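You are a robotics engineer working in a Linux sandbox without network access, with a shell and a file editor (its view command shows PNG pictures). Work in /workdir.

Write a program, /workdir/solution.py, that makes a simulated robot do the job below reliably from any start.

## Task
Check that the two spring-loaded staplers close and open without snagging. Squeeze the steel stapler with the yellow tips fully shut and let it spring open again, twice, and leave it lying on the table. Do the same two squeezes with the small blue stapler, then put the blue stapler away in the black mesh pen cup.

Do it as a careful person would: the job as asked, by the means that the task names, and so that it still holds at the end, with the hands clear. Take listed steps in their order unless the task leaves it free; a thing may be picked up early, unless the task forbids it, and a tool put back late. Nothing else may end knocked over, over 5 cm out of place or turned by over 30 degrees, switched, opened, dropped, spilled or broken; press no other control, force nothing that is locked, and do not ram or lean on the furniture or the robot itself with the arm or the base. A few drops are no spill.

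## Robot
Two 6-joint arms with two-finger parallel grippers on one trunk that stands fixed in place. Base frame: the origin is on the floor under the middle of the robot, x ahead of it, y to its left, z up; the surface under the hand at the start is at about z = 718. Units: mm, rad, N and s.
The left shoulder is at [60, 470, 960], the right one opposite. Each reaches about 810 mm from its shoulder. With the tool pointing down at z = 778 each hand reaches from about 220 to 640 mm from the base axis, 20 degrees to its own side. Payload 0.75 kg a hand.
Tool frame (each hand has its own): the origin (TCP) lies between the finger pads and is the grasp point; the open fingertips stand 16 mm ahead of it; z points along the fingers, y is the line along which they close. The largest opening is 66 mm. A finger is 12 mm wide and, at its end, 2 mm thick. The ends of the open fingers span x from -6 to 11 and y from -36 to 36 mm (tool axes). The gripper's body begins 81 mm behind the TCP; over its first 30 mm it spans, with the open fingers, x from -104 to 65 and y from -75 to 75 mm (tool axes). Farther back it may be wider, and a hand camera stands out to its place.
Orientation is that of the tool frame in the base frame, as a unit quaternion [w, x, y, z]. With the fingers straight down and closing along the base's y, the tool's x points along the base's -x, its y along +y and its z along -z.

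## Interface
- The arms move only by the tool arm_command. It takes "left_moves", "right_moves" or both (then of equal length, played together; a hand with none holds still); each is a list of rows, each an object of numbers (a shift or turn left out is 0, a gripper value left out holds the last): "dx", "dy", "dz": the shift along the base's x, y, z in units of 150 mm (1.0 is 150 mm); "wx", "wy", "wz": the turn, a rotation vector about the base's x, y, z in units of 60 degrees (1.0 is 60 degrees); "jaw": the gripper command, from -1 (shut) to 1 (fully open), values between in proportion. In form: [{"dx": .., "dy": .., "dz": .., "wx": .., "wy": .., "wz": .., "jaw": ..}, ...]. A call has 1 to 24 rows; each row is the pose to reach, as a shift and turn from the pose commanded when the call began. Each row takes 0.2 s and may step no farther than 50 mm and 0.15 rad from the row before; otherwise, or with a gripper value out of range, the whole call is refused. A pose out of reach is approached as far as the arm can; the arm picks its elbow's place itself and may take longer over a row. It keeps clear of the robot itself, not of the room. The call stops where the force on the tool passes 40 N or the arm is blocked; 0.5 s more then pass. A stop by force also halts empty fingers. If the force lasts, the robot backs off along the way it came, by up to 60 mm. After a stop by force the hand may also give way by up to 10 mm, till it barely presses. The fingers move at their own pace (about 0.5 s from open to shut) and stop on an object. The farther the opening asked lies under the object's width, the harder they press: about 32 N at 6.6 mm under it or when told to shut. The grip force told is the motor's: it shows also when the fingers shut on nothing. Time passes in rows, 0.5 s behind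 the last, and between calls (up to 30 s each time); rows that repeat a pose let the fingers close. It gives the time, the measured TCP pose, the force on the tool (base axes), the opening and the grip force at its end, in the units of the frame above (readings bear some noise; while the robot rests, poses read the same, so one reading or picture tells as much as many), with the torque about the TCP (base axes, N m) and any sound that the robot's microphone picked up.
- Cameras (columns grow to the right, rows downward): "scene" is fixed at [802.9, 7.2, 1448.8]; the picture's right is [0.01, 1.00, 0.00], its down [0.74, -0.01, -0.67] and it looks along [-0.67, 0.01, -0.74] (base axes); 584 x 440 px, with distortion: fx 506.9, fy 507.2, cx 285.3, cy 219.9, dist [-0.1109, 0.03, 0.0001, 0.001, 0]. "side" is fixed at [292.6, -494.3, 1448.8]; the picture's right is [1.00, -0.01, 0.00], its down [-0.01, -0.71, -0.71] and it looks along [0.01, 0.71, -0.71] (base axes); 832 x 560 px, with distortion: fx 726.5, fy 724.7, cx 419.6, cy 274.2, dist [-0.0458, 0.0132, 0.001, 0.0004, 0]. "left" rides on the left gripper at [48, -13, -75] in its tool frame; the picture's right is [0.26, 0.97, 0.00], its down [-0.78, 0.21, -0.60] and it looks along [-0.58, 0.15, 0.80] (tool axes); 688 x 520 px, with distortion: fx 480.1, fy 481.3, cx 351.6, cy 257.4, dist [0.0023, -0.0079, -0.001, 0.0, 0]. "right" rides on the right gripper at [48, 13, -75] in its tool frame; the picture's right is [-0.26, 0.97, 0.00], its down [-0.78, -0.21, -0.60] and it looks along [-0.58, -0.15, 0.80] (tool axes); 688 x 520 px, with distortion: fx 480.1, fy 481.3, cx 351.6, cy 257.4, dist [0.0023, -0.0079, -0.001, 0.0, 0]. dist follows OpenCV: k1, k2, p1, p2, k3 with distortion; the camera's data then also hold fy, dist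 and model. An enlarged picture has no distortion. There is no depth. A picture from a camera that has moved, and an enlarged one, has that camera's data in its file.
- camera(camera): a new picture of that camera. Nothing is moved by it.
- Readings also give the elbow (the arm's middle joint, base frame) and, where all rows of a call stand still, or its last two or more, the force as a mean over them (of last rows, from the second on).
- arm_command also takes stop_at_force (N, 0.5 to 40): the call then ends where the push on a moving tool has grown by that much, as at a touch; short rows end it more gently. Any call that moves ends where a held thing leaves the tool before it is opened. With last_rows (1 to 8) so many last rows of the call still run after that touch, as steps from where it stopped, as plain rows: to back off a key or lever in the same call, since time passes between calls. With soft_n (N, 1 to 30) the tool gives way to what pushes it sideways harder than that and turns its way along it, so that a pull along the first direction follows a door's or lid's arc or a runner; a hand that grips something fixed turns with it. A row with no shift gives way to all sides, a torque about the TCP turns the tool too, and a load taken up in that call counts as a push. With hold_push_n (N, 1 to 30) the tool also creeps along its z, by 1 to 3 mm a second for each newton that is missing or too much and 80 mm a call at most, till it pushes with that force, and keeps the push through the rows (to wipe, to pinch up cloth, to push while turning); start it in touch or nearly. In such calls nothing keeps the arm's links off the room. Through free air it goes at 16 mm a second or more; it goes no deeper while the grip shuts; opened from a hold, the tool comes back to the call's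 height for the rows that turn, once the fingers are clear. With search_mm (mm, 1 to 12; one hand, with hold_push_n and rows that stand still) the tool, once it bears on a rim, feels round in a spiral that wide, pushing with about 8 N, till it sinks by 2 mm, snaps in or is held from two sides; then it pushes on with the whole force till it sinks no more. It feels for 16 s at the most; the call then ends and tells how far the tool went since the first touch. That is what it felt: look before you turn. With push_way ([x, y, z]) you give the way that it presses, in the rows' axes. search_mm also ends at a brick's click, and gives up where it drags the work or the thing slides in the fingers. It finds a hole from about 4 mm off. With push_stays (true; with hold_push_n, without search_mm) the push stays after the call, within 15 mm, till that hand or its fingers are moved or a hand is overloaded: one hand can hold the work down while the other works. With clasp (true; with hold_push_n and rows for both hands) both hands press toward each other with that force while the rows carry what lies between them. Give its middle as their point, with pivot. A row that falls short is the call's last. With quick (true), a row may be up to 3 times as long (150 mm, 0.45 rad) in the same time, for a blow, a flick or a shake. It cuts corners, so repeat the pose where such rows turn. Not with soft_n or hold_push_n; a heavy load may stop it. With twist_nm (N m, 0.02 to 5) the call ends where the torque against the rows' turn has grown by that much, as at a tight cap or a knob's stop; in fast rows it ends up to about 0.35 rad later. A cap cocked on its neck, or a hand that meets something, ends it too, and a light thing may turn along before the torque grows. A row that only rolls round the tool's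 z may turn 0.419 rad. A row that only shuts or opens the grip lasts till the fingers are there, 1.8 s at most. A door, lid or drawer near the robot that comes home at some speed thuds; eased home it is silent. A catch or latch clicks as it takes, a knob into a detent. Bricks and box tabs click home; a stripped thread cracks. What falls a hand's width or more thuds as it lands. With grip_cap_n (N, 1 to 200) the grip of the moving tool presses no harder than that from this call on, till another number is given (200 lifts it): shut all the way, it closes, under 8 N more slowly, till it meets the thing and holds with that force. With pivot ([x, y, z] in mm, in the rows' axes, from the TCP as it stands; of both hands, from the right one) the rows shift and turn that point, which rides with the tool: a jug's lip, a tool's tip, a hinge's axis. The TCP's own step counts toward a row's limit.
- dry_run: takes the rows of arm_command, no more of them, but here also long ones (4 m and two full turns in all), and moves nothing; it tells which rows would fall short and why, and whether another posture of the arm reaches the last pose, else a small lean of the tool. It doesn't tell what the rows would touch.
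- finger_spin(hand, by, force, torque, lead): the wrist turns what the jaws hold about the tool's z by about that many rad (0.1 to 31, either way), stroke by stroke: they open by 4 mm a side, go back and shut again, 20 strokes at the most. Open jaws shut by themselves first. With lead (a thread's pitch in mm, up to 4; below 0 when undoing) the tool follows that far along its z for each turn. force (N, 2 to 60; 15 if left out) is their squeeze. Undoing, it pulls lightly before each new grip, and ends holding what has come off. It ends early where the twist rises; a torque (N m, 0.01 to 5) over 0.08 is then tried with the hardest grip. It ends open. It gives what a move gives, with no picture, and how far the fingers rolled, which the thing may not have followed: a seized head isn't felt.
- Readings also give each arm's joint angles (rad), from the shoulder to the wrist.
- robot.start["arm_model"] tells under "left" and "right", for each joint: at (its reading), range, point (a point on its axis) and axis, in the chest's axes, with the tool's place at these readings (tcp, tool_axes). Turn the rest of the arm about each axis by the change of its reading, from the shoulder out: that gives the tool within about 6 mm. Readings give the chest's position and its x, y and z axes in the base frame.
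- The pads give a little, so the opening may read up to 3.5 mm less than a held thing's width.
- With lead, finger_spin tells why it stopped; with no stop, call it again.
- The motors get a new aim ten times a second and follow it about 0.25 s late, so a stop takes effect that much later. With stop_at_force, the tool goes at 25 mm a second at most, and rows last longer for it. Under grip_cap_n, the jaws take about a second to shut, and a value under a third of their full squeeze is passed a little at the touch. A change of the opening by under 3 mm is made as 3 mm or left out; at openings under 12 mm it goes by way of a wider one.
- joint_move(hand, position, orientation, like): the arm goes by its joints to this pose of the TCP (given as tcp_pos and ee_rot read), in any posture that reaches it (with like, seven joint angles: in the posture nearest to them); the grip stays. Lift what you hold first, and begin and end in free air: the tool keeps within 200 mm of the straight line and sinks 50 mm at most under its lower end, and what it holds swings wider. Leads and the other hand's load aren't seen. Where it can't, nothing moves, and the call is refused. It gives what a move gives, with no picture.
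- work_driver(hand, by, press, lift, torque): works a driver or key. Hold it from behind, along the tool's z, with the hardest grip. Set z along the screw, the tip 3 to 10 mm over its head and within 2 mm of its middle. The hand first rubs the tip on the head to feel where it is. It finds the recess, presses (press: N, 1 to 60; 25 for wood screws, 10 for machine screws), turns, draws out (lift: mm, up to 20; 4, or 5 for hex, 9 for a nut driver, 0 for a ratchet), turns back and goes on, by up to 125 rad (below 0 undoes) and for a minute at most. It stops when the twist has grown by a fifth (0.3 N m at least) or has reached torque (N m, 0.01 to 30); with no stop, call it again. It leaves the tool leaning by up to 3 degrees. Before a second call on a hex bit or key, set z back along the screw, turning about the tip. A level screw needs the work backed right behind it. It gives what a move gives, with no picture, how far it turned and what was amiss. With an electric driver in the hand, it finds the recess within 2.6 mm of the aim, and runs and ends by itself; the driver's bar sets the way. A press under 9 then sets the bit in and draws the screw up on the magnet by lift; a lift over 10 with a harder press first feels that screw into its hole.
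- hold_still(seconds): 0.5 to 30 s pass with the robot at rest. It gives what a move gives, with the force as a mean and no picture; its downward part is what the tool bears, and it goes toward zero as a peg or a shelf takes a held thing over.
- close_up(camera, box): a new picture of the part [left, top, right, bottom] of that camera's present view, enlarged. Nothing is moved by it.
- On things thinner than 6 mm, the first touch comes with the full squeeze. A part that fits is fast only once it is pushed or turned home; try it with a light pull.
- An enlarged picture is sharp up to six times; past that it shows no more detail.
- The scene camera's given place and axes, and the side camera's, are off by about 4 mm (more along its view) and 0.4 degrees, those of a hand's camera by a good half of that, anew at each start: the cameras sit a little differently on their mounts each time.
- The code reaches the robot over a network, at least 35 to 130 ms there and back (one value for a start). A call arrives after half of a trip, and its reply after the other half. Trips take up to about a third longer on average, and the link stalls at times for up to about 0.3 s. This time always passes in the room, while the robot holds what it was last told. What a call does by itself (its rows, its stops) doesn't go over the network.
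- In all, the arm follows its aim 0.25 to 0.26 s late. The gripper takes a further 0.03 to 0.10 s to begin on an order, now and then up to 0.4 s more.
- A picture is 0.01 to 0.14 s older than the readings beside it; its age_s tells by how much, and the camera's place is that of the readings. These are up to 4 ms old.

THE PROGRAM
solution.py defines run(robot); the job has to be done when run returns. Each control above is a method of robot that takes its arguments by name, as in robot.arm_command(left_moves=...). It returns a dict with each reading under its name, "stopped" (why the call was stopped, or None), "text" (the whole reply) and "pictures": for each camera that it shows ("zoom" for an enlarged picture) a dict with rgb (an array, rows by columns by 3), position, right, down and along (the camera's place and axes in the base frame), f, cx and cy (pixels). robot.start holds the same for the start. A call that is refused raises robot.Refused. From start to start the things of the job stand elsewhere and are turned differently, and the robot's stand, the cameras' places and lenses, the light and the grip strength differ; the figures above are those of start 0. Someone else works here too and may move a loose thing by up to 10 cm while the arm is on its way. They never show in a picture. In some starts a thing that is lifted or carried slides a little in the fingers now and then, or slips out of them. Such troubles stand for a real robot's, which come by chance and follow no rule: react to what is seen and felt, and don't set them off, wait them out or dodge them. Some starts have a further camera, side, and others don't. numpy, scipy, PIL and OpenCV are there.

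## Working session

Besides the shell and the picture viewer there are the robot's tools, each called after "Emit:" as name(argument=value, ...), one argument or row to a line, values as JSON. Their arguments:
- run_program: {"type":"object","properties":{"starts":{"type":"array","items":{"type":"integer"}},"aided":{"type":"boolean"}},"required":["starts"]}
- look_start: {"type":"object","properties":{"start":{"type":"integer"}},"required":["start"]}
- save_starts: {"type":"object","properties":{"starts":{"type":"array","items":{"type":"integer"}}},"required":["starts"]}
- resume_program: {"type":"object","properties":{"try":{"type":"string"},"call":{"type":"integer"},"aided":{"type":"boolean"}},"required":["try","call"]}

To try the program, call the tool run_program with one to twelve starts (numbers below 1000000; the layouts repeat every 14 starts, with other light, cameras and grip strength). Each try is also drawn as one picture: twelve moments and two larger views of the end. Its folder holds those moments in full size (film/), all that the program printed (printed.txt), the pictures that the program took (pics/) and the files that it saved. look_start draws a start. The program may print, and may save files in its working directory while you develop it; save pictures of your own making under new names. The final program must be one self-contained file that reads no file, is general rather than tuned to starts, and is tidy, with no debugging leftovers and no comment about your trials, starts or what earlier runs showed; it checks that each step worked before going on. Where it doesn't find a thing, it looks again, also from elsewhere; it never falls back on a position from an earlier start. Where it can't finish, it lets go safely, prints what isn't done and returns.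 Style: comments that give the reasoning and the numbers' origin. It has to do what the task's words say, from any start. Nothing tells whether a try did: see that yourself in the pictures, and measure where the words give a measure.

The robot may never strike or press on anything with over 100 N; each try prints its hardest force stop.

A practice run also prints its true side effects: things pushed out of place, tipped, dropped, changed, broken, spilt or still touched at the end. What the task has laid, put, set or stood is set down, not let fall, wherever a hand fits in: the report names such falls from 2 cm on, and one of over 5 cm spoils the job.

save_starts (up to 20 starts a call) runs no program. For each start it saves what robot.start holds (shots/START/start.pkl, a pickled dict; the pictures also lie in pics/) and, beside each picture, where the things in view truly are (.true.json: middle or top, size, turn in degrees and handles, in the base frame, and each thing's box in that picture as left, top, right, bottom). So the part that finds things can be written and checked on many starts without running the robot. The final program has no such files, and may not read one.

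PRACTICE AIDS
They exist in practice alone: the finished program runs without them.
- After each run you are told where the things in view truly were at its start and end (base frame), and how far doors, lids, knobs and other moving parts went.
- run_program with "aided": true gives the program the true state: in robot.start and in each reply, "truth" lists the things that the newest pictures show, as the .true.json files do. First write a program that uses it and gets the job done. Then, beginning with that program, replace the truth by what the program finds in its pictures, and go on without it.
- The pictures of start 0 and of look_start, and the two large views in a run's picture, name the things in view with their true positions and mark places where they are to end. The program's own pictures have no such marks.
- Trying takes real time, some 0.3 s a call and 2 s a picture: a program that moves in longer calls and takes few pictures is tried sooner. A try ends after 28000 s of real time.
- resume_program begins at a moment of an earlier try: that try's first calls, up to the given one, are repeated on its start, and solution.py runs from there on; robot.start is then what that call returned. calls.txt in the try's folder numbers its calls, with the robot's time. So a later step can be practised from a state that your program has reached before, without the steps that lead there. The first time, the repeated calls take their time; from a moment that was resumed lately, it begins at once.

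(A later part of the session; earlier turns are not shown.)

Emit:
run_program(
  starts=[5600,5601,5602,5603,5604,5605,5606,5607,5608,5609,5610,5611],
)

```text
start 5600: the program ran to its end; ended at 294 s after 207 calls; force stops 0; side effects: none; picture: runs/041_start5600/film.png
truly, at the start (base frame, mm): steel stapler arm middle [370.0, 119.0, 743.0], turned to -0.0 degrees (shut 0.0, open 13.0); small blue stapler arm middle [346.0, -30.0, 739.0], turned to -0.0 degrees (shut 0.0, open 13.0); small blue stapler middle [346.0, -30.0, 728.0], turned -55.0 degrees; black mesh pen cup middle [460.0, -48.0, 766.0], turned -163.0 degrees; small purple bottle cap middle [451.0, -183.0, 784.0], turned -85.0 degrees; small purple bottle middle [451.0, -183.0, 753.0], turned -85.0 degrees; steel stapler middle [371.0, 120.0, 728.0], turned -84.0 degrees; tiny off-white bottle cap middle [515.0, 114.0, 763.0], turned -85.0 degrees; white fluted cup middle [466.0, 240.0, 755.0], turned -85.0 degrees; tiny off-white bottle middle [515.0, 114.0, 742.0], turned -85.0 degrees
truly, at the end (base frame, mm): steel stapler arm middle [373.0, 116.0, 743.0], turned to -0.0 degrees (shut 0.0, open 13.0); small blue stapler arm middle [445.0, -42.0, 752.0], turned to -0.0 degrees (shut 0.0, open 13.0); small blue stapler middle [455.0, -47.0, 752.0], turned -29.0 degrees; black mesh pen cup middle [457.0, -53.0, 766.0], turned -164.0 degrees; small purple bottle cap middle [451.0, -183.0, 784.0], turned -85.0 degrees; white fluted cup middle [466.0, 240.0, 755.0], turned -85.0 degrees; small purple bottle middle [451.0, -183.0, 753.0], turned -85.0 degrees; steel stapler middle [374.0, 117.0, 728.0], turned -85.0 degrees; tiny off-white bottle cap middle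 [515.0, 114.0, 763.0], turned -85.0 degrees; kettle base middle [581.0, -332.0, 732.0], turned -85.0 degrees; teaspoon middle [505.0, -509.0, 725.0], turned -79.0 degrees; tiny off-white bottle middle [515.0, 114.0, 742.0], turned -85.0 degrees
truly, parts that move: steel stapler arm turns from 0 (shut) to 13 (open) degrees: -0 at the start, -0 to 13 on the way, -0 at the end; small blue stapler arm turns from 0 (shut) to 13 (open) degrees: -0 at the start, -0 to 13 on the way, -0 at the end; kettle lid turns from 0 (shut) to 85 (open) degrees: -0 at the start, -0 to -0 on the way, -0 at the end
The steel stapler shut and sprang open twice without snagging.
Done: squeezing the steel stapler twice.
The blue stapler shut and sprang open twice without snagging.
Done: squeezing the blue stapler twice.
Done: putting the blue stapler in the pen cup.

start 5601: the program ran to its end; ended at 278 s after 190 calls; force stops 0; side effects: none; picture: runs/041_start5601/film.png
truly, at the start (base frame, mm): steel stapler arm middle [431.0, 138.0, 736.0], turned to -0.0 degrees (shut 0.0, open 13.0); small blue stapler arm middle [533.0, -109.0, 732.0], turned to -0.0 degrees (shut 0.0, open 13.0); small blue stapler middle [533.0, -109.0, 722.0], turned -146.0 degrees; black mesh pen cup middle [629.0, -66.0, 758.0], turned 15.0 degrees; steel stapler middle [431.0, 138.0, 722.0], turned -85.0 degrees; white fluted cup middle [526.0, 260.0, 750.0], turned -85.0 degrees
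truly, at the end (base frame, mm): steel stapler arm middle [432.0, 136.0, 736.0], turned to -0.0 degrees (shut 0.0, open 13.0); small blue stapler arm middle [637.0, -84.0, 745.0], turned to -0.0 degrees (shut 0.0, open 13.0); small blue stapler middle [636.0, -74.0, 745.0], turned 95.0 degrees; black mesh pen cup middle [630.0, -67.0, 758.0], turned 14.0 degrees; white fluted cup middle [526.0, 260.0, 750.0], turned -85.0 degrees; steel stapler middle [432.0, 136.0, 722.0], turned -85.0 degrees; teaspoon middle [562.0, -489.0, 719.0], turned -79.0 degrees; kettle base middle [639.0, -312.0, 726.0], turned -85.0 degrees; small purple bottle cap middle [644.0, -151.0, 775.0], turned -85.0 degrees; small purple bottle middle [644.0, -151.0, 745.0], turned -85.0 degrees
truly, parts that move: steel stapler arm turns from 0 (shut) to 13 (open) degrees: -0 at the start, -0 to 13 on the way, -0 at the end; small blue stapler arm turns from 0 (shut) to 13 (open) degrees: -0 at the start, -0 to 13 on the way, -0 at the end; table stationery drawer slides from 0 (shut) to 280 (open) mm: 0 at the start, 0 to 0 on the way, 0 at the end; kettle lid turns from 0 (shut) to 85 (open) degrees: -0 at the start, -0 to -0 on the way, -0 at the end
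The steel stapler shut and sprang open twice without snagging.
Done: squeezing the steel stapler twice.
The blue stapler shut and sprang open twice without snagging.
Done: squeezing the blue stapler twice.
Done: putting the blue stapler in the pen cup.

start 5602: the program ran to its end; ended at 300 s after 201 calls; force stops 0; side effects: none; picture: runs/041_start5602/film.png
truly, at the start (base frame, mm): steel stapler arm middle [442.0, 63.0, 742.0], turned to -0.0 degrees (shut 0.0, open 13.0); small blue stapler arm middle [352.0, -209.0, 738.0], turned to -0.0 degrees (shut 0.0, open 13.0); small blue stapler middle [353.0, -209.0, 727.0], turned 26.0 degrees; black mesh pen cup middle [501.0, -122.0, 767.0], turned 100.0 degrees; small purple bottle cap middle [415.0, -242.0, 779.0], turned -97.0 degrees; small purple bottle middle [415.0, -242.0, 749.0], turned -97.0 degrees; steel stapler middle [442.0, 63.0, 727.0], turned -97.0 degrees; tiny off-white bottle cap middle [540.0, 35.0, 758.0], turned -97.0 degrees; kettle base middle [555.0, -420.0, 729.0], turned -97.0 degrees; tiny off-white bottle middle [540.0, 35.0, 739.0], turned -97.0 degrees; white fluted cup middle [560.0, 164.0, 753.0], turned -97.0 degrees
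truly, at the end (base frame, mm): steel stapler arm middle [443.0, 64.0, 742.0], turned to -0.0 degrees (shut 0.0, open 13.0); small blue stapler arm middle [487.0, -132.0, 752.0], turned to -0.0 degrees (shut 0.0, open 13.0); small blue stapler middle [498.0, -130.0, 753.0], turned 96.0 degrees; black mesh pen cup middle [503.0, -120.0, 767.0], turned 101.0 degrees; small purple bottle cap middle [415.0, -242.0, 779.0], turned -97.0 degrees; small purple bottle middle [415.0, -242.0, 749.0], turned -97.0 degrees; kettle base middle [555.0, -420.0, 729.0], turned -97.0 degrees; white fluted cup middle [560.0, 164.0, 753.0], turned -97.0 degrees; steel stapler middle [443.0, 64.0, 727.0], turned -96.0 degrees; teaspoon middle [443.0, -577.0, 723.0], turned -91.0 degrees; tiny off-white bottle cap middle [540.0, 35.0, 758.0], turned -97.0 degrees; tiny off-white bottle middle [540.0, 35.0, 739.0], turned -97.0 degrees
truly, parts that move: steel stapler arm turns from 0 (shut) to 13 (open) degrees: -0 at the start, -0 to 13 on the way, -0 at the end; small blue stapler arm turns from 0 (shut) to 13 (open) degrees: -0 at the start, -0 to 13 on the way, -0 at the end
The steel stapler shut and sprang open twice without snagging.
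Done: squeezing the steel stapler twice.
The blue stapler shut and sprang open twice without snagging.
Done: squeezing the blue stapler twice.
Done: putting the blue stapler in the pen cup.

start 5603: the program ran to its end; ended at 290 s after 200 calls; force stops 0; side effects: none; picture: runs/041_start5603/film.png
truly, at the start (base frame, mm): steel stapler arm middle [371.0, 118.0, 749.0], turned to -0.0 degrees (shut 0.0, open 13.0); small blue stapler arm middle [330.0, -47.0, 745.0], turned to -0.0 degrees (shut 0.0, open 13.0); small blue stapler middle [330.0, -47.0, 734.0], turned 61.0 degrees; black mesh pen cup middle [546.0, -45.0, 772.0], turned -64.0 degrees; steel stapler middle [372.0, 118.0, 734.0], turned -96.0 degrees; white fluted cup middle [488.0, 221.0, 761.0], turned -96.0 degrees; small purple bottle cap middle [536.0, -207.0, 791.0], turned -96.0 degrees; small purple bottle middle [536.0, -207.0, 759.0], turned -96.0 degrees; tiny off-white bottle cap middle [656.0, 72.0, 769.0], turned -96.0 degrees; kettle base middle [491.0, -363.0, 737.0], turned -96.0 degrees; tiny off-white bottle middle [656.0, 72.0, 748.0], turned -96.0 degrees
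truly, at the end (base frame, mm): steel stapler arm middle [369.0, 121.0, 749.0], turned to -0.0 degrees (shut 0.0, open 13.0); small blue stapler arm middle [537.0, -51.0, 757.0], turned to -0.0 degrees (shut 0.0, open 13.0); small blue stapler middle [542.0, -41.0, 758.0], turned 66.0 degrees; black mesh pen cup middle [546.0, -45.0, 772.0], turned -64.0 degrees; white fluted cup middle [488.0, 221.0, 761.0], turned -96.0 degrees; kettle base middle [491.0, -363.0, 737.0], turned -96.0 degrees; small purple bottle cap middle [536.0, -207.0, 791.0], turned -96.0 degrees; small purple bottle middle [536.0, -207.0, 759.0], turned -96.0 degrees; steel stapler middle [369.0, 121.0, 734.0], turned -96.0 degrees; teaspoon middle [381.0, -522.0, 730.0], turned -90.0 degrees; lid middle [570.0, -658.0, 877.0], turned -111.0 degrees; sponge middle [419.0, -652.0, 740.0]
truly, parts that move: steel stapler arm turns from 0 (shut) to 13 (open) degrees: -0 at the start, -0 to 13 on the way, -0 at the end; small blue stapler arm turns from 0 (shut) to 13 (open) degrees: -0 at the start, -0 to 13 on the way, -0 at the end; kettle lid turns from 0 (shut) to 85 (open) degrees: -0 at the start, -0 to -0 on the way, -0 at the end; kettle switch turns from 0 (shut) to 12 (open) degrees: -0 at the start, -0 to -0 on the way, -0 at the end
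The steel stapler shut and sprang open twice without snagging.
Done: squeezing the steel stapler twice.
The blue stapler shut and sprang open twice without snagging.
Done: squeezing the blue stapler twice.
Done: putting the blue stapler in the pen cup.

start 5604: the program ran to its end; ended at 284 s after 193 calls; force stops 0; side effects: none; picture: runs/041_start5604/film.png
truly, at the start (base frame, mm): steel stapler arm middle [478.0, 141.0, 747.0], turned to -0.0 degrees (shut 0.0, open 13.0); small blue stapler arm middle [306.0, -53.0, 743.0], turned to -0.0 degrees (shut 0.0, open 13.0); small blue stapler middle [306.0, -53.0, 732.0], turned 157.0 degrees; black mesh pen cup middle [570.0, 25.0, 770.0], turned -74.0 degrees; small purple bottle cap middle [402.0, -160.0, 791.0], turned -94.0 degrees; small purple bottle middle [402.0, -160.0, 759.0], turned -94.0 degrees; tiny off-white bottle cap middle [513.0, 123.0, 768.0], turned -94.0 degrees; steel stapler middle [478.0, 141.0, 732.0], turned -94.0 degrees; tiny off-white bottle middle [513.0, 123.0, 747.0], turned -94.0 degrees; white fluted cup middle [592.0, 247.0, 759.0], turned -94.0 degrees
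truly, at the end (base frame, mm): steel stapler arm middle [480.0, 139.0, 747.0], turned to -0.0 degrees (shut 0.0, open 13.0); small blue stapler arm middle [578.0, 26.0, 757.0], turned to -0.0 degrees (shut 0.0, open 13.0); small blue stapler middle [580.0, 37.0, 757.0], turned 162.0 degrees; black mesh pen cup middle [571.0, 28.0, 770.0], turned -74.0 degrees; small purple bottle cap middle [402.0, -160.0, 791.0], turned -94.0 degrees; small purple bottle middle [402.0, -160.0, 759.0], turned -94.0 degrees; tiny off-white bottle cap middle [513.0, 123.0, 768.0], turned -94.0 degrees; steel stapler middle [481.0, 139.0, 732.0], turned -92.0 degrees; white fluted cup middle [592.0, 247.0, 759.0], turned -94.0 degrees; tiny off-white bottle middle [513.0, 123.0, 747.0], turned -94.0 degrees; teaspoon middle [509.0, -499.0, 729.0], turned -88.0 degrees; kettle base middle [614.0, -336.0, 736.0], turned -94.0 degrees
truly, parts that move: steel stapler arm turns from 0 (shut) to 13 (open) degrees: -0 at the start, -0 to 13 on the way, -0 at the end; small blue stapler arm turns from 0 (shut) to 13 (open) degrees: -0 at the start, -0 to 13 on the way, -0 at the end; table stationery drawer slides from 0 (shut) to 280 (open) mm: 0 at the start, 0 to 0 on the way, 0 at the end
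The steel stapler shut and sprang open twice without snagging.
Done: squeezing the steel stapler twice.
The blue stapler shut and sprang open twice without snagging.
Done: squeezing the blue stapler twice.
Done: putting the blue stapler in the pen cup.

start 5605: the program ran to its end; ended at 287 s after 201 calls; force stops 0; side effects: none; picture: runs/041_start5605/film.png
truly, at the start (base frame, mm): steel stapler arm middle [444.0, 147.0, 750.0], turned to -0.0 degrees (shut 0.0, open 13.0); small blue stapler arm middle [280.0, -93.0, 746.0], turned to -0.0 degrees (shut 0.0, open 13.0); small blue stapler middle [280.0, -93.0, 735.0], turned -97.0 degrees; black mesh pen cup middle [515.0, -34.0, 775.0], turned -37.0 degrees; tiny off-white bottle cap middle [491.0, 131.0, 767.0], turned -91.0 degrees; small purple bottle cap middle [396.0, -158.0, 788.0], turned -91.0 degrees; steel stapler middle [444.0, 147.0, 735.0], turned -91.0 degrees; tiny off-white bottle middle [491.0, 131.0, 747.0], turned -91.0 degrees; small purple bottle middle [396.0, -158.0, 758.0], turned -91.0 degrees; white fluted cup middle [551.0, 260.0, 761.0], turned -91.0 degrees
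truly, at the end (base frame, mm): steel stapler arm middle [446.0, 146.0, 750.0], turned to -0.0 degrees (shut 0.0, open 13.0); small blue stapler arm middle [516.0, -27.0, 759.0], turned to -0.0 degrees (shut 0.0, open 13.0); small blue stapler middle [523.0, -36.0, 760.0], turned -53.0 degrees; black mesh pen cup middle [515.0, -34.0, 775.0], turned -37.0 degrees; small purple bottle cap middle [396.0, -158.0, 788.0], turned -91.0 degrees; small purple bottle middle [396.0, -158.0, 758.0], turned -91.0 degrees; white fluted cup middle [551.0, 260.0, 761.0], turned -91.0 degrees; tiny off-white bottle cap middle [491.0, 131.0, 767.0], turned -91.0 degrees; steel stapler middle [446.0, 146.0, 735.0], turned -91.0 degrees; tiny off-white bottle middle [491.0, 131.0, 747.0], turned -91.0 degrees; teaspoon middle [510.0, -490.0, 731.0], turned -85.0 degrees; kettle base middle [606.0, -321.0, 737.0], turned -91.0 degrees; sponge middle [560.0, -616.0, 740.0]
truly, parts that move: steel stapler arm turns from 0 (shut) to 13 (open) degrees: -0 at the start, -0 to 13 on the way, -0 at the end; small blue stapler arm turns from 0 (shut) to 13 (open) degrees: -0 at the start, -0 to 13 on the way, -0 at the end; table stationery drawer slides from 0 (shut) to 280 (open) mm: 0 at the start, 0 to 0 on the way, 0 at the end
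The steel stapler shut and sprang open twice without snagging.
Done: squeezing the steel stapler twice.
The blue stapler shut and sprang open twice without snagging.
Done: squeezing the blue stapler twice.
Done: putting the blue stapler in the pen cup.

start 5606: the program ran to its end; ended at 291 s after 202 calls; force stops 0; side effects: none; picture: runs/041_start5606/film.png
truly, at the start (base frame, mm): steel stapler arm middle [439.0, 157.0, 747.0], turned to -0.0 degrees (shut 0.0, open 13.0); small blue stapler arm middle [460.0, -95.0, 743.0], turned to -0.0 degrees (shut 0.0, open 13.0); small blue stapler middle [460.0, -95.0, 733.0], turned -7.0 degrees; black mesh pen cup middle [604.0, 47.0, 769.0], turned -118.0 degrees; steel stapler middle [439.0, 157.0, 733.0], turned -86.0 degrees; white fluted cup middle [538.0, 274.0, 760.0], turned -87.0 degrees; small purple bottle cap middle [625.0, -142.0, 784.0], turned -87.0 degrees; tiny off-white bottle cap middle [699.0, 153.0, 764.0], turned -87.0 degrees; small purple bottle middle [625.0, -142.0, 755.0], turned -87.0 degrees; tiny off-white bottle middle [699.0, 153.0, 745.0], turned -87.0 degrees
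truly, at the end (base frame, mm): steel stapler arm middle [440.0, 154.0, 747.0], turned to -0.0 degrees (shut 0.0, open 13.0); small blue stapler arm middle [595.0, 50.0, 755.0], turned to -0.0 degrees (shut 0.0, open 13.0); small blue stapler middle [586.0, 44.0, 756.0], turned -148.0 degrees; black mesh pen cup middle [606.0, 49.0, 769.0], turned -116.0 degrees; white fluted cup middle [538.0, 274.0, 760.0], turned -87.0 degrees; steel stapler middle [440.0, 154.0, 733.0], turned -86.0 degrees; teaspoon middle [553.0, -476.0, 730.0], turned -81.0 degrees; kettle base middle [635.0, -301.0, 736.0], turned -87.0 degrees; small purple bottle cap middle [625.0, -142.0, 784.0], turned -87.0 degrees; small purple bottle middle [625.0, -142.0, 755.0], turned -87.0 degrees
truly, parts that move: steel stapler arm turns from 0 (shut) to 13 (open) degrees: -0 at the start, -0 to 13 on the way, -0 at the end; small blue stapler arm turns from 0 (shut) to 13 (open) degrees: -0 at the start, -0 to 13 on the way, -0 at the end
The steel stapler shut and sprang open twice without snagging.
Done: squeezing the steel stapler twice.
The blue stapler shut and sprang open twice without snagging.
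Done: squeezing the blue stapler twice.
Done: putting the blue stapler in the pen cup.

start 5607: the program ran to its end; ended at 277 s after 199 calls; force stops 0; side effects: none; picture: runs/041_start5607/film.png
truly, at the start (base frame, mm): steel stapler arm middle [382.0, 115.0, 750.0], turned to -0.0 degrees (shut 0.0, open 13.0); small blue stapler arm middle [275.0, -166.0, 746.0], turned to -0.0 degrees (shut 0.0, open 13.0); small blue stapler middle [275.0, -167.0, 734.0], turned -26.0 degrees; black mesh pen cup middle [595.0, -69.0, 774.0], turned 131.0 degrees; small purple bottle cap middle [445.0, -187.0, 795.0], turned -86.0 degrees; small purple bottle middle [445.0, -187.0, 761.0], turned -86.0 degrees; steel stapler middle [382.0, 115.0, 734.0], turned -86.0 degrees; tiny off-white bottle cap middle [516.0, 108.0, 772.0], turned -86.0 degrees; tiny off-white bottle middle [516.0, 108.0, 750.0], turned -86.0 degrees; white fluted cup middle [479.0, 236.0, 761.0], turned -86.0 degrees; kettle base middle [582.0, -339.0, 737.0], turned -86.0 degrees
truly, at the end (base frame, mm): steel stapler arm middle [385.0, 113.0, 750.0], turned to -0.0 degrees (shut 0.0, open 13.0); small blue stapler arm middle [587.0, -71.0, 760.0], turned to -0.0 degrees (shut 0.0, open 13.0); small blue stapler middle [597.0, -66.0, 760.0], turned 29.0 degrees; black mesh pen cup middle [591.0, -70.0, 774.0], turned 131.0 degrees; small purple bottle cap middle [445.0, -187.0, 795.0], turned -86.0 degrees; white fluted cup middle [479.0, 236.0, 761.0], turned -86.0 degrees; small purple bottle middle [445.0, -187.0, 761.0], turned -86.0 degrees; steel stapler middle [385.0, 113.0, 734.0], turned -86.0 degrees; tiny off-white bottle cap middle [516.0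, 108.0, 772.0], turned -86.0 degrees; kettle base middle [582.0, -339.0, 737.0], turned -86.0 degrees; teaspoon middle [501.0, -514.0, 731.0], turned -80.0 degrees; tiny off-white bottle middle [516.0, 108.0, 750.0], turned -86.0 degrees
truly, parts that move: steel stapler arm turns from 0 (shut) to 13 (open) degrees: -0 at the start, -0 to 13 on the way, -0 at the end; small blue stapler arm turns from 0 (shut) to 13 (open) degrees: -0 at the start, -0 to 13 on the way, -0 at the end; kettle lid turns from 0 (shut) to 85 (open) degrees: -0 at the start, -0 to -0 on the way, -0 at the end; kettle switch turns from 0 (shut) to 12 (open) degrees: -0 at the start, -0 to -0 on the way, -0 at the end
The steel stapler shut and sprang open twice without snagging.
Done: squeezing the steel stapler twice.
The blue stapler shut and sprang open twice without snagging.
Done: squeezing the blue stapler twice.
Done: putting the blue stapler in the pen cup.

start 5608: the program ran to its end; ended at 280 s after 197 calls; force stops 0; side effects: none; picture: runs/041_start5608/film.png
truly, at the start (base frame, mm): steel stapler arm middle [378.0, 100.0, 735.0], turned to -0.0 degrees (shut 0.0, open 13.0); small blue stapler arm middle [317.0, 6.0, 731.0], turned to -0.0 degrees (shut 0.0, open 13.0); small blue stapler middle [317.0, 6.0, 721.0], turned -164.0 degrees; black mesh pen cup middle [495.0, -154.0, 758.0], turned -173.0 degrees; steel stapler middle [379.0, 100.0, 721.0], turned -91.0 degrees; tiny off-white bottle cap middle [515.0, 80.0, 752.0], turned -92.0 degrees; white fluted cup middle [487.0, 211.0, 748.0], turned -92.0 degrees; tiny off-white bottle middle [515.0, 80.0, 733.0], turned -92.0 degrees; small purple bottle cap middle [418.0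, -207.0, 773.0], turned -92.0 degrees; small purple bottle middle [418.0, -207.0, 743.0], turned -92.0 degrees
truly, at the end (base frame, mm): steel stapler arm middle [380.0, 97.0, 735.0], turned to -0.0 degrees (shut 0.0, open 13.0); small blue stapler arm middle [504.0, -157.0, 735.0], turned to -0.0 degrees (shut 0.0, open 13.0); small blue stapler middle [504.0, -157.0, 725.0], turned 23.0 degrees; black mesh pen cup middle [501.0, -154.0, 758.0], turned -173.0 degrees; small purple bottle cap middle [418.0, -207.0, 773.0], turned -92.0 degrees; small purple bottle middle [418.0, -207.0, 743.0], turned -92.0 degrees; white fluted cup middle [487.0, 211.0, 748.0], turned -92.0 degrees; kettle base middle [536.0, -370.0, 724.0], turned -92.0 degrees; steel stapler middle [380.0, 97.0, 721.0], turned -91.0 degrees; teaspoon middle [440.0, -538.0, 718.0], turned -86.0 degrees; tiny off-white bottle cap middle [515.0, 80.0, 752.0], turned -92.0 degrees; tiny off-white bottle middle [515.0, 80.0, 733.0], turned -92.0 degrees
truly, parts that move: steel stapler arm turns from 0 (shut) to 13 (open) degrees: -0 at the start, -0 to 13 on the way, -0 at the end; small blue stapler arm turns from 0 (shut) to 13 (open) degrees: -0 at the start, -0 to 13 on the way, -0 at the end
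The steel stapler shut and sprang open twice without snagging.
Done: squeezing the steel stapler twice.
The blue stapler shut and sprang open twice without snagging.
Done: squeezing the blue stapler twice.
Done: putting the blue stapler in the pen cup.

start 5609: the program ran to its end; ended at 286 s after 199 calls; force stops 0; side effects: none; picture: runs/041_start5609/film.png
truly, at the start (base frame, mm): steel stapler arm middle [378.0, 100.0, 748.0], turned to -0.0 degrees (shut 0.0, open 13.0); small blue stapler arm middle [287.0, 91.0, 744.0], turned to -0.0 degrees (shut 0.0, open 13.0); small blue stapler middle [288.0, 91.0, 734.0], turned -34.0 degrees; black mesh pen cup middle [512.0, -82.0, 770.0], turned -17.0 degrees; white fluted cup middle [495.0, 199.0, 762.0], turned -96.0 degrees; small purple bottle cap middle [445.0, -165.0, 794.0], turned -96.0 degrees; steel stapler middle [378.0, 100.0, 734.0], turned -96.0 degrees; small purple bottle middle [445.0, -165.0, 761.0], turned -96.0 degrees; tiny off-white bottle cap middle [566.0, 113.0, 771.0], turned -96.0 degrees; tiny off-white bottle middle [566.0, 113.0, 750.0], turned -96.0 degrees
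truly, at the end (base frame, mm): steel stapler arm middle [379.0, 99.0, 748.0], turned to -0.0 degrees (shut 0.0, open 13.0); small blue stapler arm middle [513.0, -82.0, 748.0], turned to -0.0 degrees (shut 0.0, open 13.0); small blue stapler middle [513.0, -82.0, 738.0], turned 36.0 degrees; black mesh pen cup middle [518.0, -82.0, 770.0], turned -16.0 degrees; small purple bottle cap middle [445.0, -165.0, 794.0], turned -96.0 degrees; small purple bottle middle [445.0, -165.0, 761.0], turned -96.0 degrees; white fluted cup middle [495.0, 199.0, 762.0], turned -96.0 degrees; kettle base middle [496.0, -384.0, 738.0], turned -96.0 degrees; steel stapler middle [379.0, 99.0, 734.0], turned -96.0 degrees; teaspoon middle [387.0, -543.0, 732.0], turned -90.0 degrees; tiny off-white bottle cap middle [566.0, 113.0, 771.0], turned -96.0 degrees; tiny off-white bottle middle [566.0, 113.0, 750.0], turned -96.0 degrees; sponge middle [425.0, -673.0, 741.0]; lid middle [575.0, -679.0, 878.0], turned -111.0 degrees
truly, parts that move: steel stapler arm turns from 0 (shut) to 13 (open) degrees: -0 at the start, -0 to 13 on the way, -0 at the end; small blue stapler arm turns from 0 (shut) to 13 (open) degrees: -0 at the start, -0 to 13 on the way, -0 at the end
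The steel stapler shut and sprang open twice without snagging.
Done: squeezing the steel stapler twice.
The blue stapler shut and sprang open twice without snagging.
Done: squeezing the blue stapler twice.
Done: putting the blue stapler in the pen cup.

start 5610: the program ran to its end; ended at 372 s after 233 calls; force stops 0; side effects: none; picture: runs/041_start5610/film.png
truly, at the start (base frame, mm): steel stapler arm middle [380.0, 121.0, 754.0], turned to -0.0 degrees (shut 0.0, open 13.0); small blue stapler arm middle [540.0, -132.0, 750.0], turned to -0.0 degrees (shut 0.0, open 13.0); small blue stapler middle [540.0, -132.0, 739.0], turned 47.0 degrees; black mesh pen cup middle [576.0, 10.0, 778.0], turned 67.0 degrees; steel stapler middle [380.0, 121.0, 739.0], turned -87.0 degrees; white fluted cup middle [475.0, 243.0, 766.0], turned -85.0 degrees; tiny off-white bottle cap middle [667.0, 130.0, 774.0], turned -85.0 degrees; tiny off-white bottle middle [667.0, 130.0, 753.0], turned -85.0 degrees; small purple bottle cap middle [604.0, -167.0, 797.0], turned -85.0 degrees
truly, at the end (base frame, mm): steel stapler arm middle [385.0, 117.0, 754.0], turned to -0.0 degrees (shut 0.0, open 13.0); small blue stapler arm middle [577.0, 3.0, 763.0], turned to -0.0 degrees (shut 0.0, open 13.0); small blue stapler middle [587.0, 6.0, 763.0], turned 14.0 degrees; black mesh pen cup middle [578.0, 5.0, 778.0], turned 64.0 degrees; white fluted cup middle [475.0, 243.0, 766.0], turned -85.0 degrees; steel stapler middle [385.0, 117.0, 739.0], turned -86.0 degrees; kettle base middle [594.0, -329.0, 742.0], turned -85.0 degrees; small purple bottle cap middle [604.0, -167.0, 797.0], turned -85.0 degrees; teaspoon middle [518.0, -506.0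, 735.0], turned -79.0 degrees; small purple bottle middle [604.0, -167.0, 764.0], turned -85.0 degrees; tiny off-white bottle cap middle [667.0, 130.0, 774.0], turned -85.0 degrees
truly, parts that move: steel stapler arm turns from 0 (shut) to 13 (open) degrees: -0 at the start, -0 to 13 on the way, -0 at the end; small blue stapler arm turns from 0 (shut) to 13 (open) degrees: -0 at the start, -0 to 13 on the way, -0 at the end; kettle lid turns from 0 (shut) to 85 (open) degrees: -0 at the start, -0 to -0 on the way, -0 at the end; kettle switch turns from 0 (shut) to 12 (open) degrees: -0 at the start, -0 to -0 on the way, -0 at the end
The steel stapler shut and sprang open twice without snagging.
Done: squeezing the steel stapler twice.
The blue stapler shut and sprang open twice without snagging.
Done: squeezing the blue stapler twice.
Trouble: stopped in row 6 (right hand): the held thing left the tool; the commanded pose is now the measured one.
Done: putting the blue stapler in the pen cup.

start 5611: the program ran to its end; ended at 277 s after 196 calls; force stops 0; side effects: none; picture: runs/041_start5611/film.png
truly, at the start (base frame, mm): steel stapler arm middle [414.0, 119.0, 739.0], turned to -0.0 degrees (shut 0.0, open 13.0); small blue stapler arm middle [238.0, -105.0, 735.0], turned to -0.0 degrees (shut 0.0, open 13.0); small blue stapler middle [238.0, -105.0, 723.0], turned -169.0 degrees; black mesh pen cup middle [456.0, -17.0, 765.0], turned -92.0 degrees; small purple bottle cap middle [427.0, -189.0, 780.0], turned -95.0 degrees; steel stapler middle [414.0, 119.0, 723.0], turned -95.0 degrees; small purple bottle middle [427.0, -189.0, 748.0], turned -95.0 degrees; tiny off-white bottle cap middle [543.0, 91.0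, 758.0], turned -95.0 degrees; tiny off-white bottle middle [543.0, 91.0, 737.0], turned -95.0 degrees; white fluted cup middle [529.0, 223.0, 749.0], turned -95.0 degrees
truly, at the end (base frame, mm): steel stapler arm middle [414.0, 118.0, 739.0], turned to -0.0 degrees (shut 0.0, open 13.0); small blue stapler arm middle [441.0, -28.0, 749.0], turned to -0.0 degrees (shut 0.0, open 13.0); small blue stapler middle [452.0, -25.0, 749.0], turned 18.0 degrees; black mesh pen cup middle [456.0, -17.0, 765.0], turned -92.0 degrees; small purple bottle cap middle [427.0, -189.0, 780.0], turned -95.0 degrees; small purple bottle middle [427.0, -189.0, 748.0], turned -95.0 degrees; white fluted cup middle [529.0, 223.0, 749.0], turned -95.0 degrees; kettle base middle [540.0, -360.0, 726.0], turned -95.0 degrees; steel stapler middle [415.0, 118.0, 723.0], turned -94.0 degrees; teaspoon middle [433.0, -521.0, 719.0], turned -89.0 degrees; tiny off-white bottle cap middle [543.0, 91.0, 758.0], turned -95.0 degrees; tiny off-white bottle middle [543.0, 91.0, 737.0], turned -95.0 degrees; sponge middle [473.0, -650.0, 728.0]
truly, parts that move: steel stapler arm turns from 0 (shut) to 13 (open) degrees: -0 at the start, -0 to 13 on the way, -0 at the end; small blue stapler arm turns from 0 (shut) to 13 (open) degrees: -0 at the start, -0 to 13 on the way, -0 at the end
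The steel stapler shut and sprang open twice without snagging.
Done: squeezing the steel stapler twice.
The blue stapler shut and sprang open twice without snagging.
Done: squeezing the blue stapler twice.
Done: putting the blue stapler in the pen cup.
```

View /workdir/runs/041_start5610/film.png

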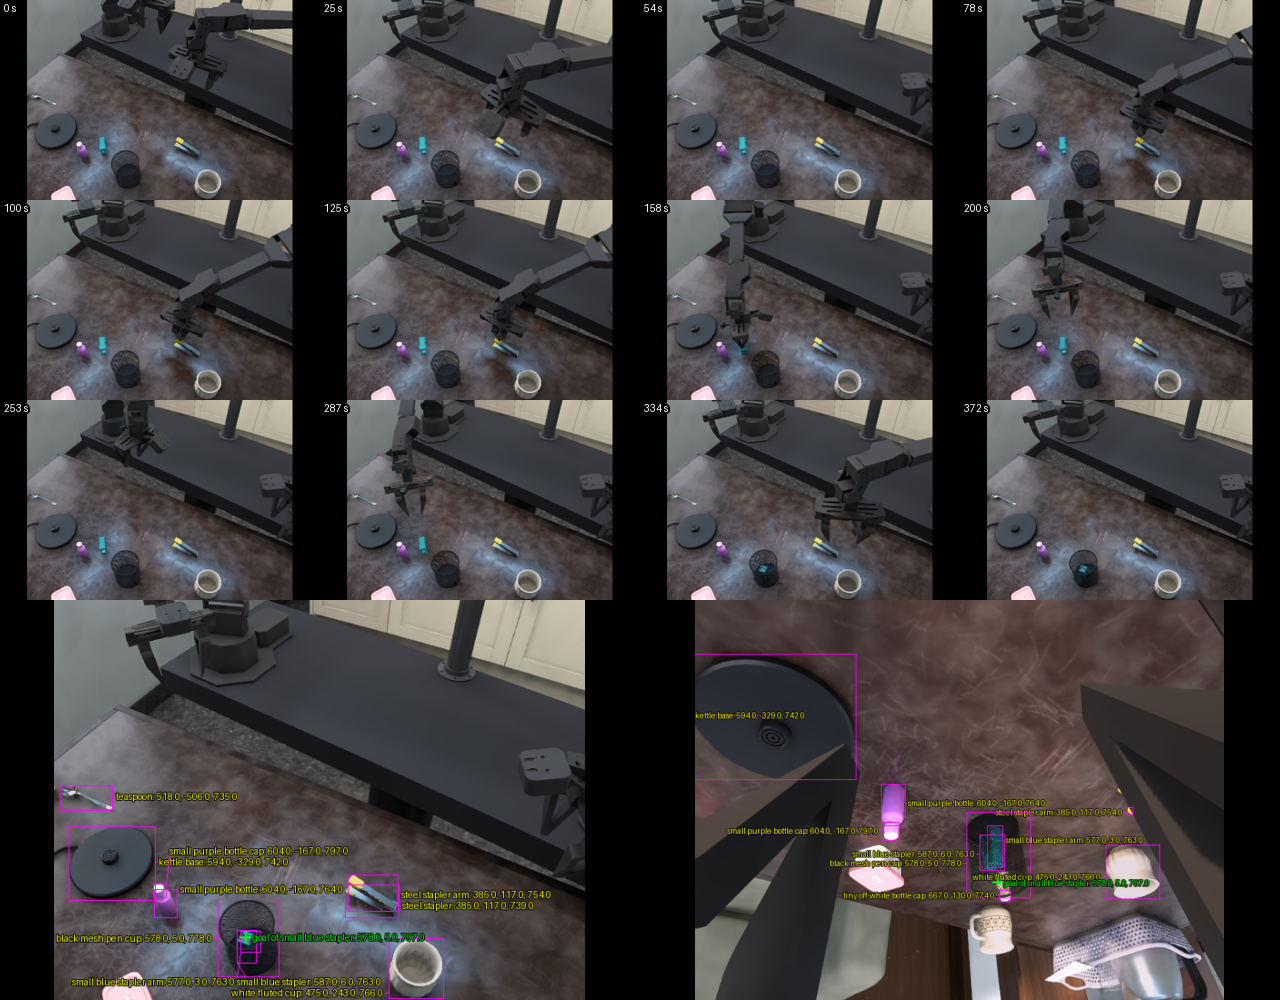

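```bash
cd /workdir && cmp solution.py runs/041_start5610/solution.py && echo "solution.py is the file that was just run" && wc -l solution.py
```

```text
solution.py is the file that was just run
1574 solution.py
```

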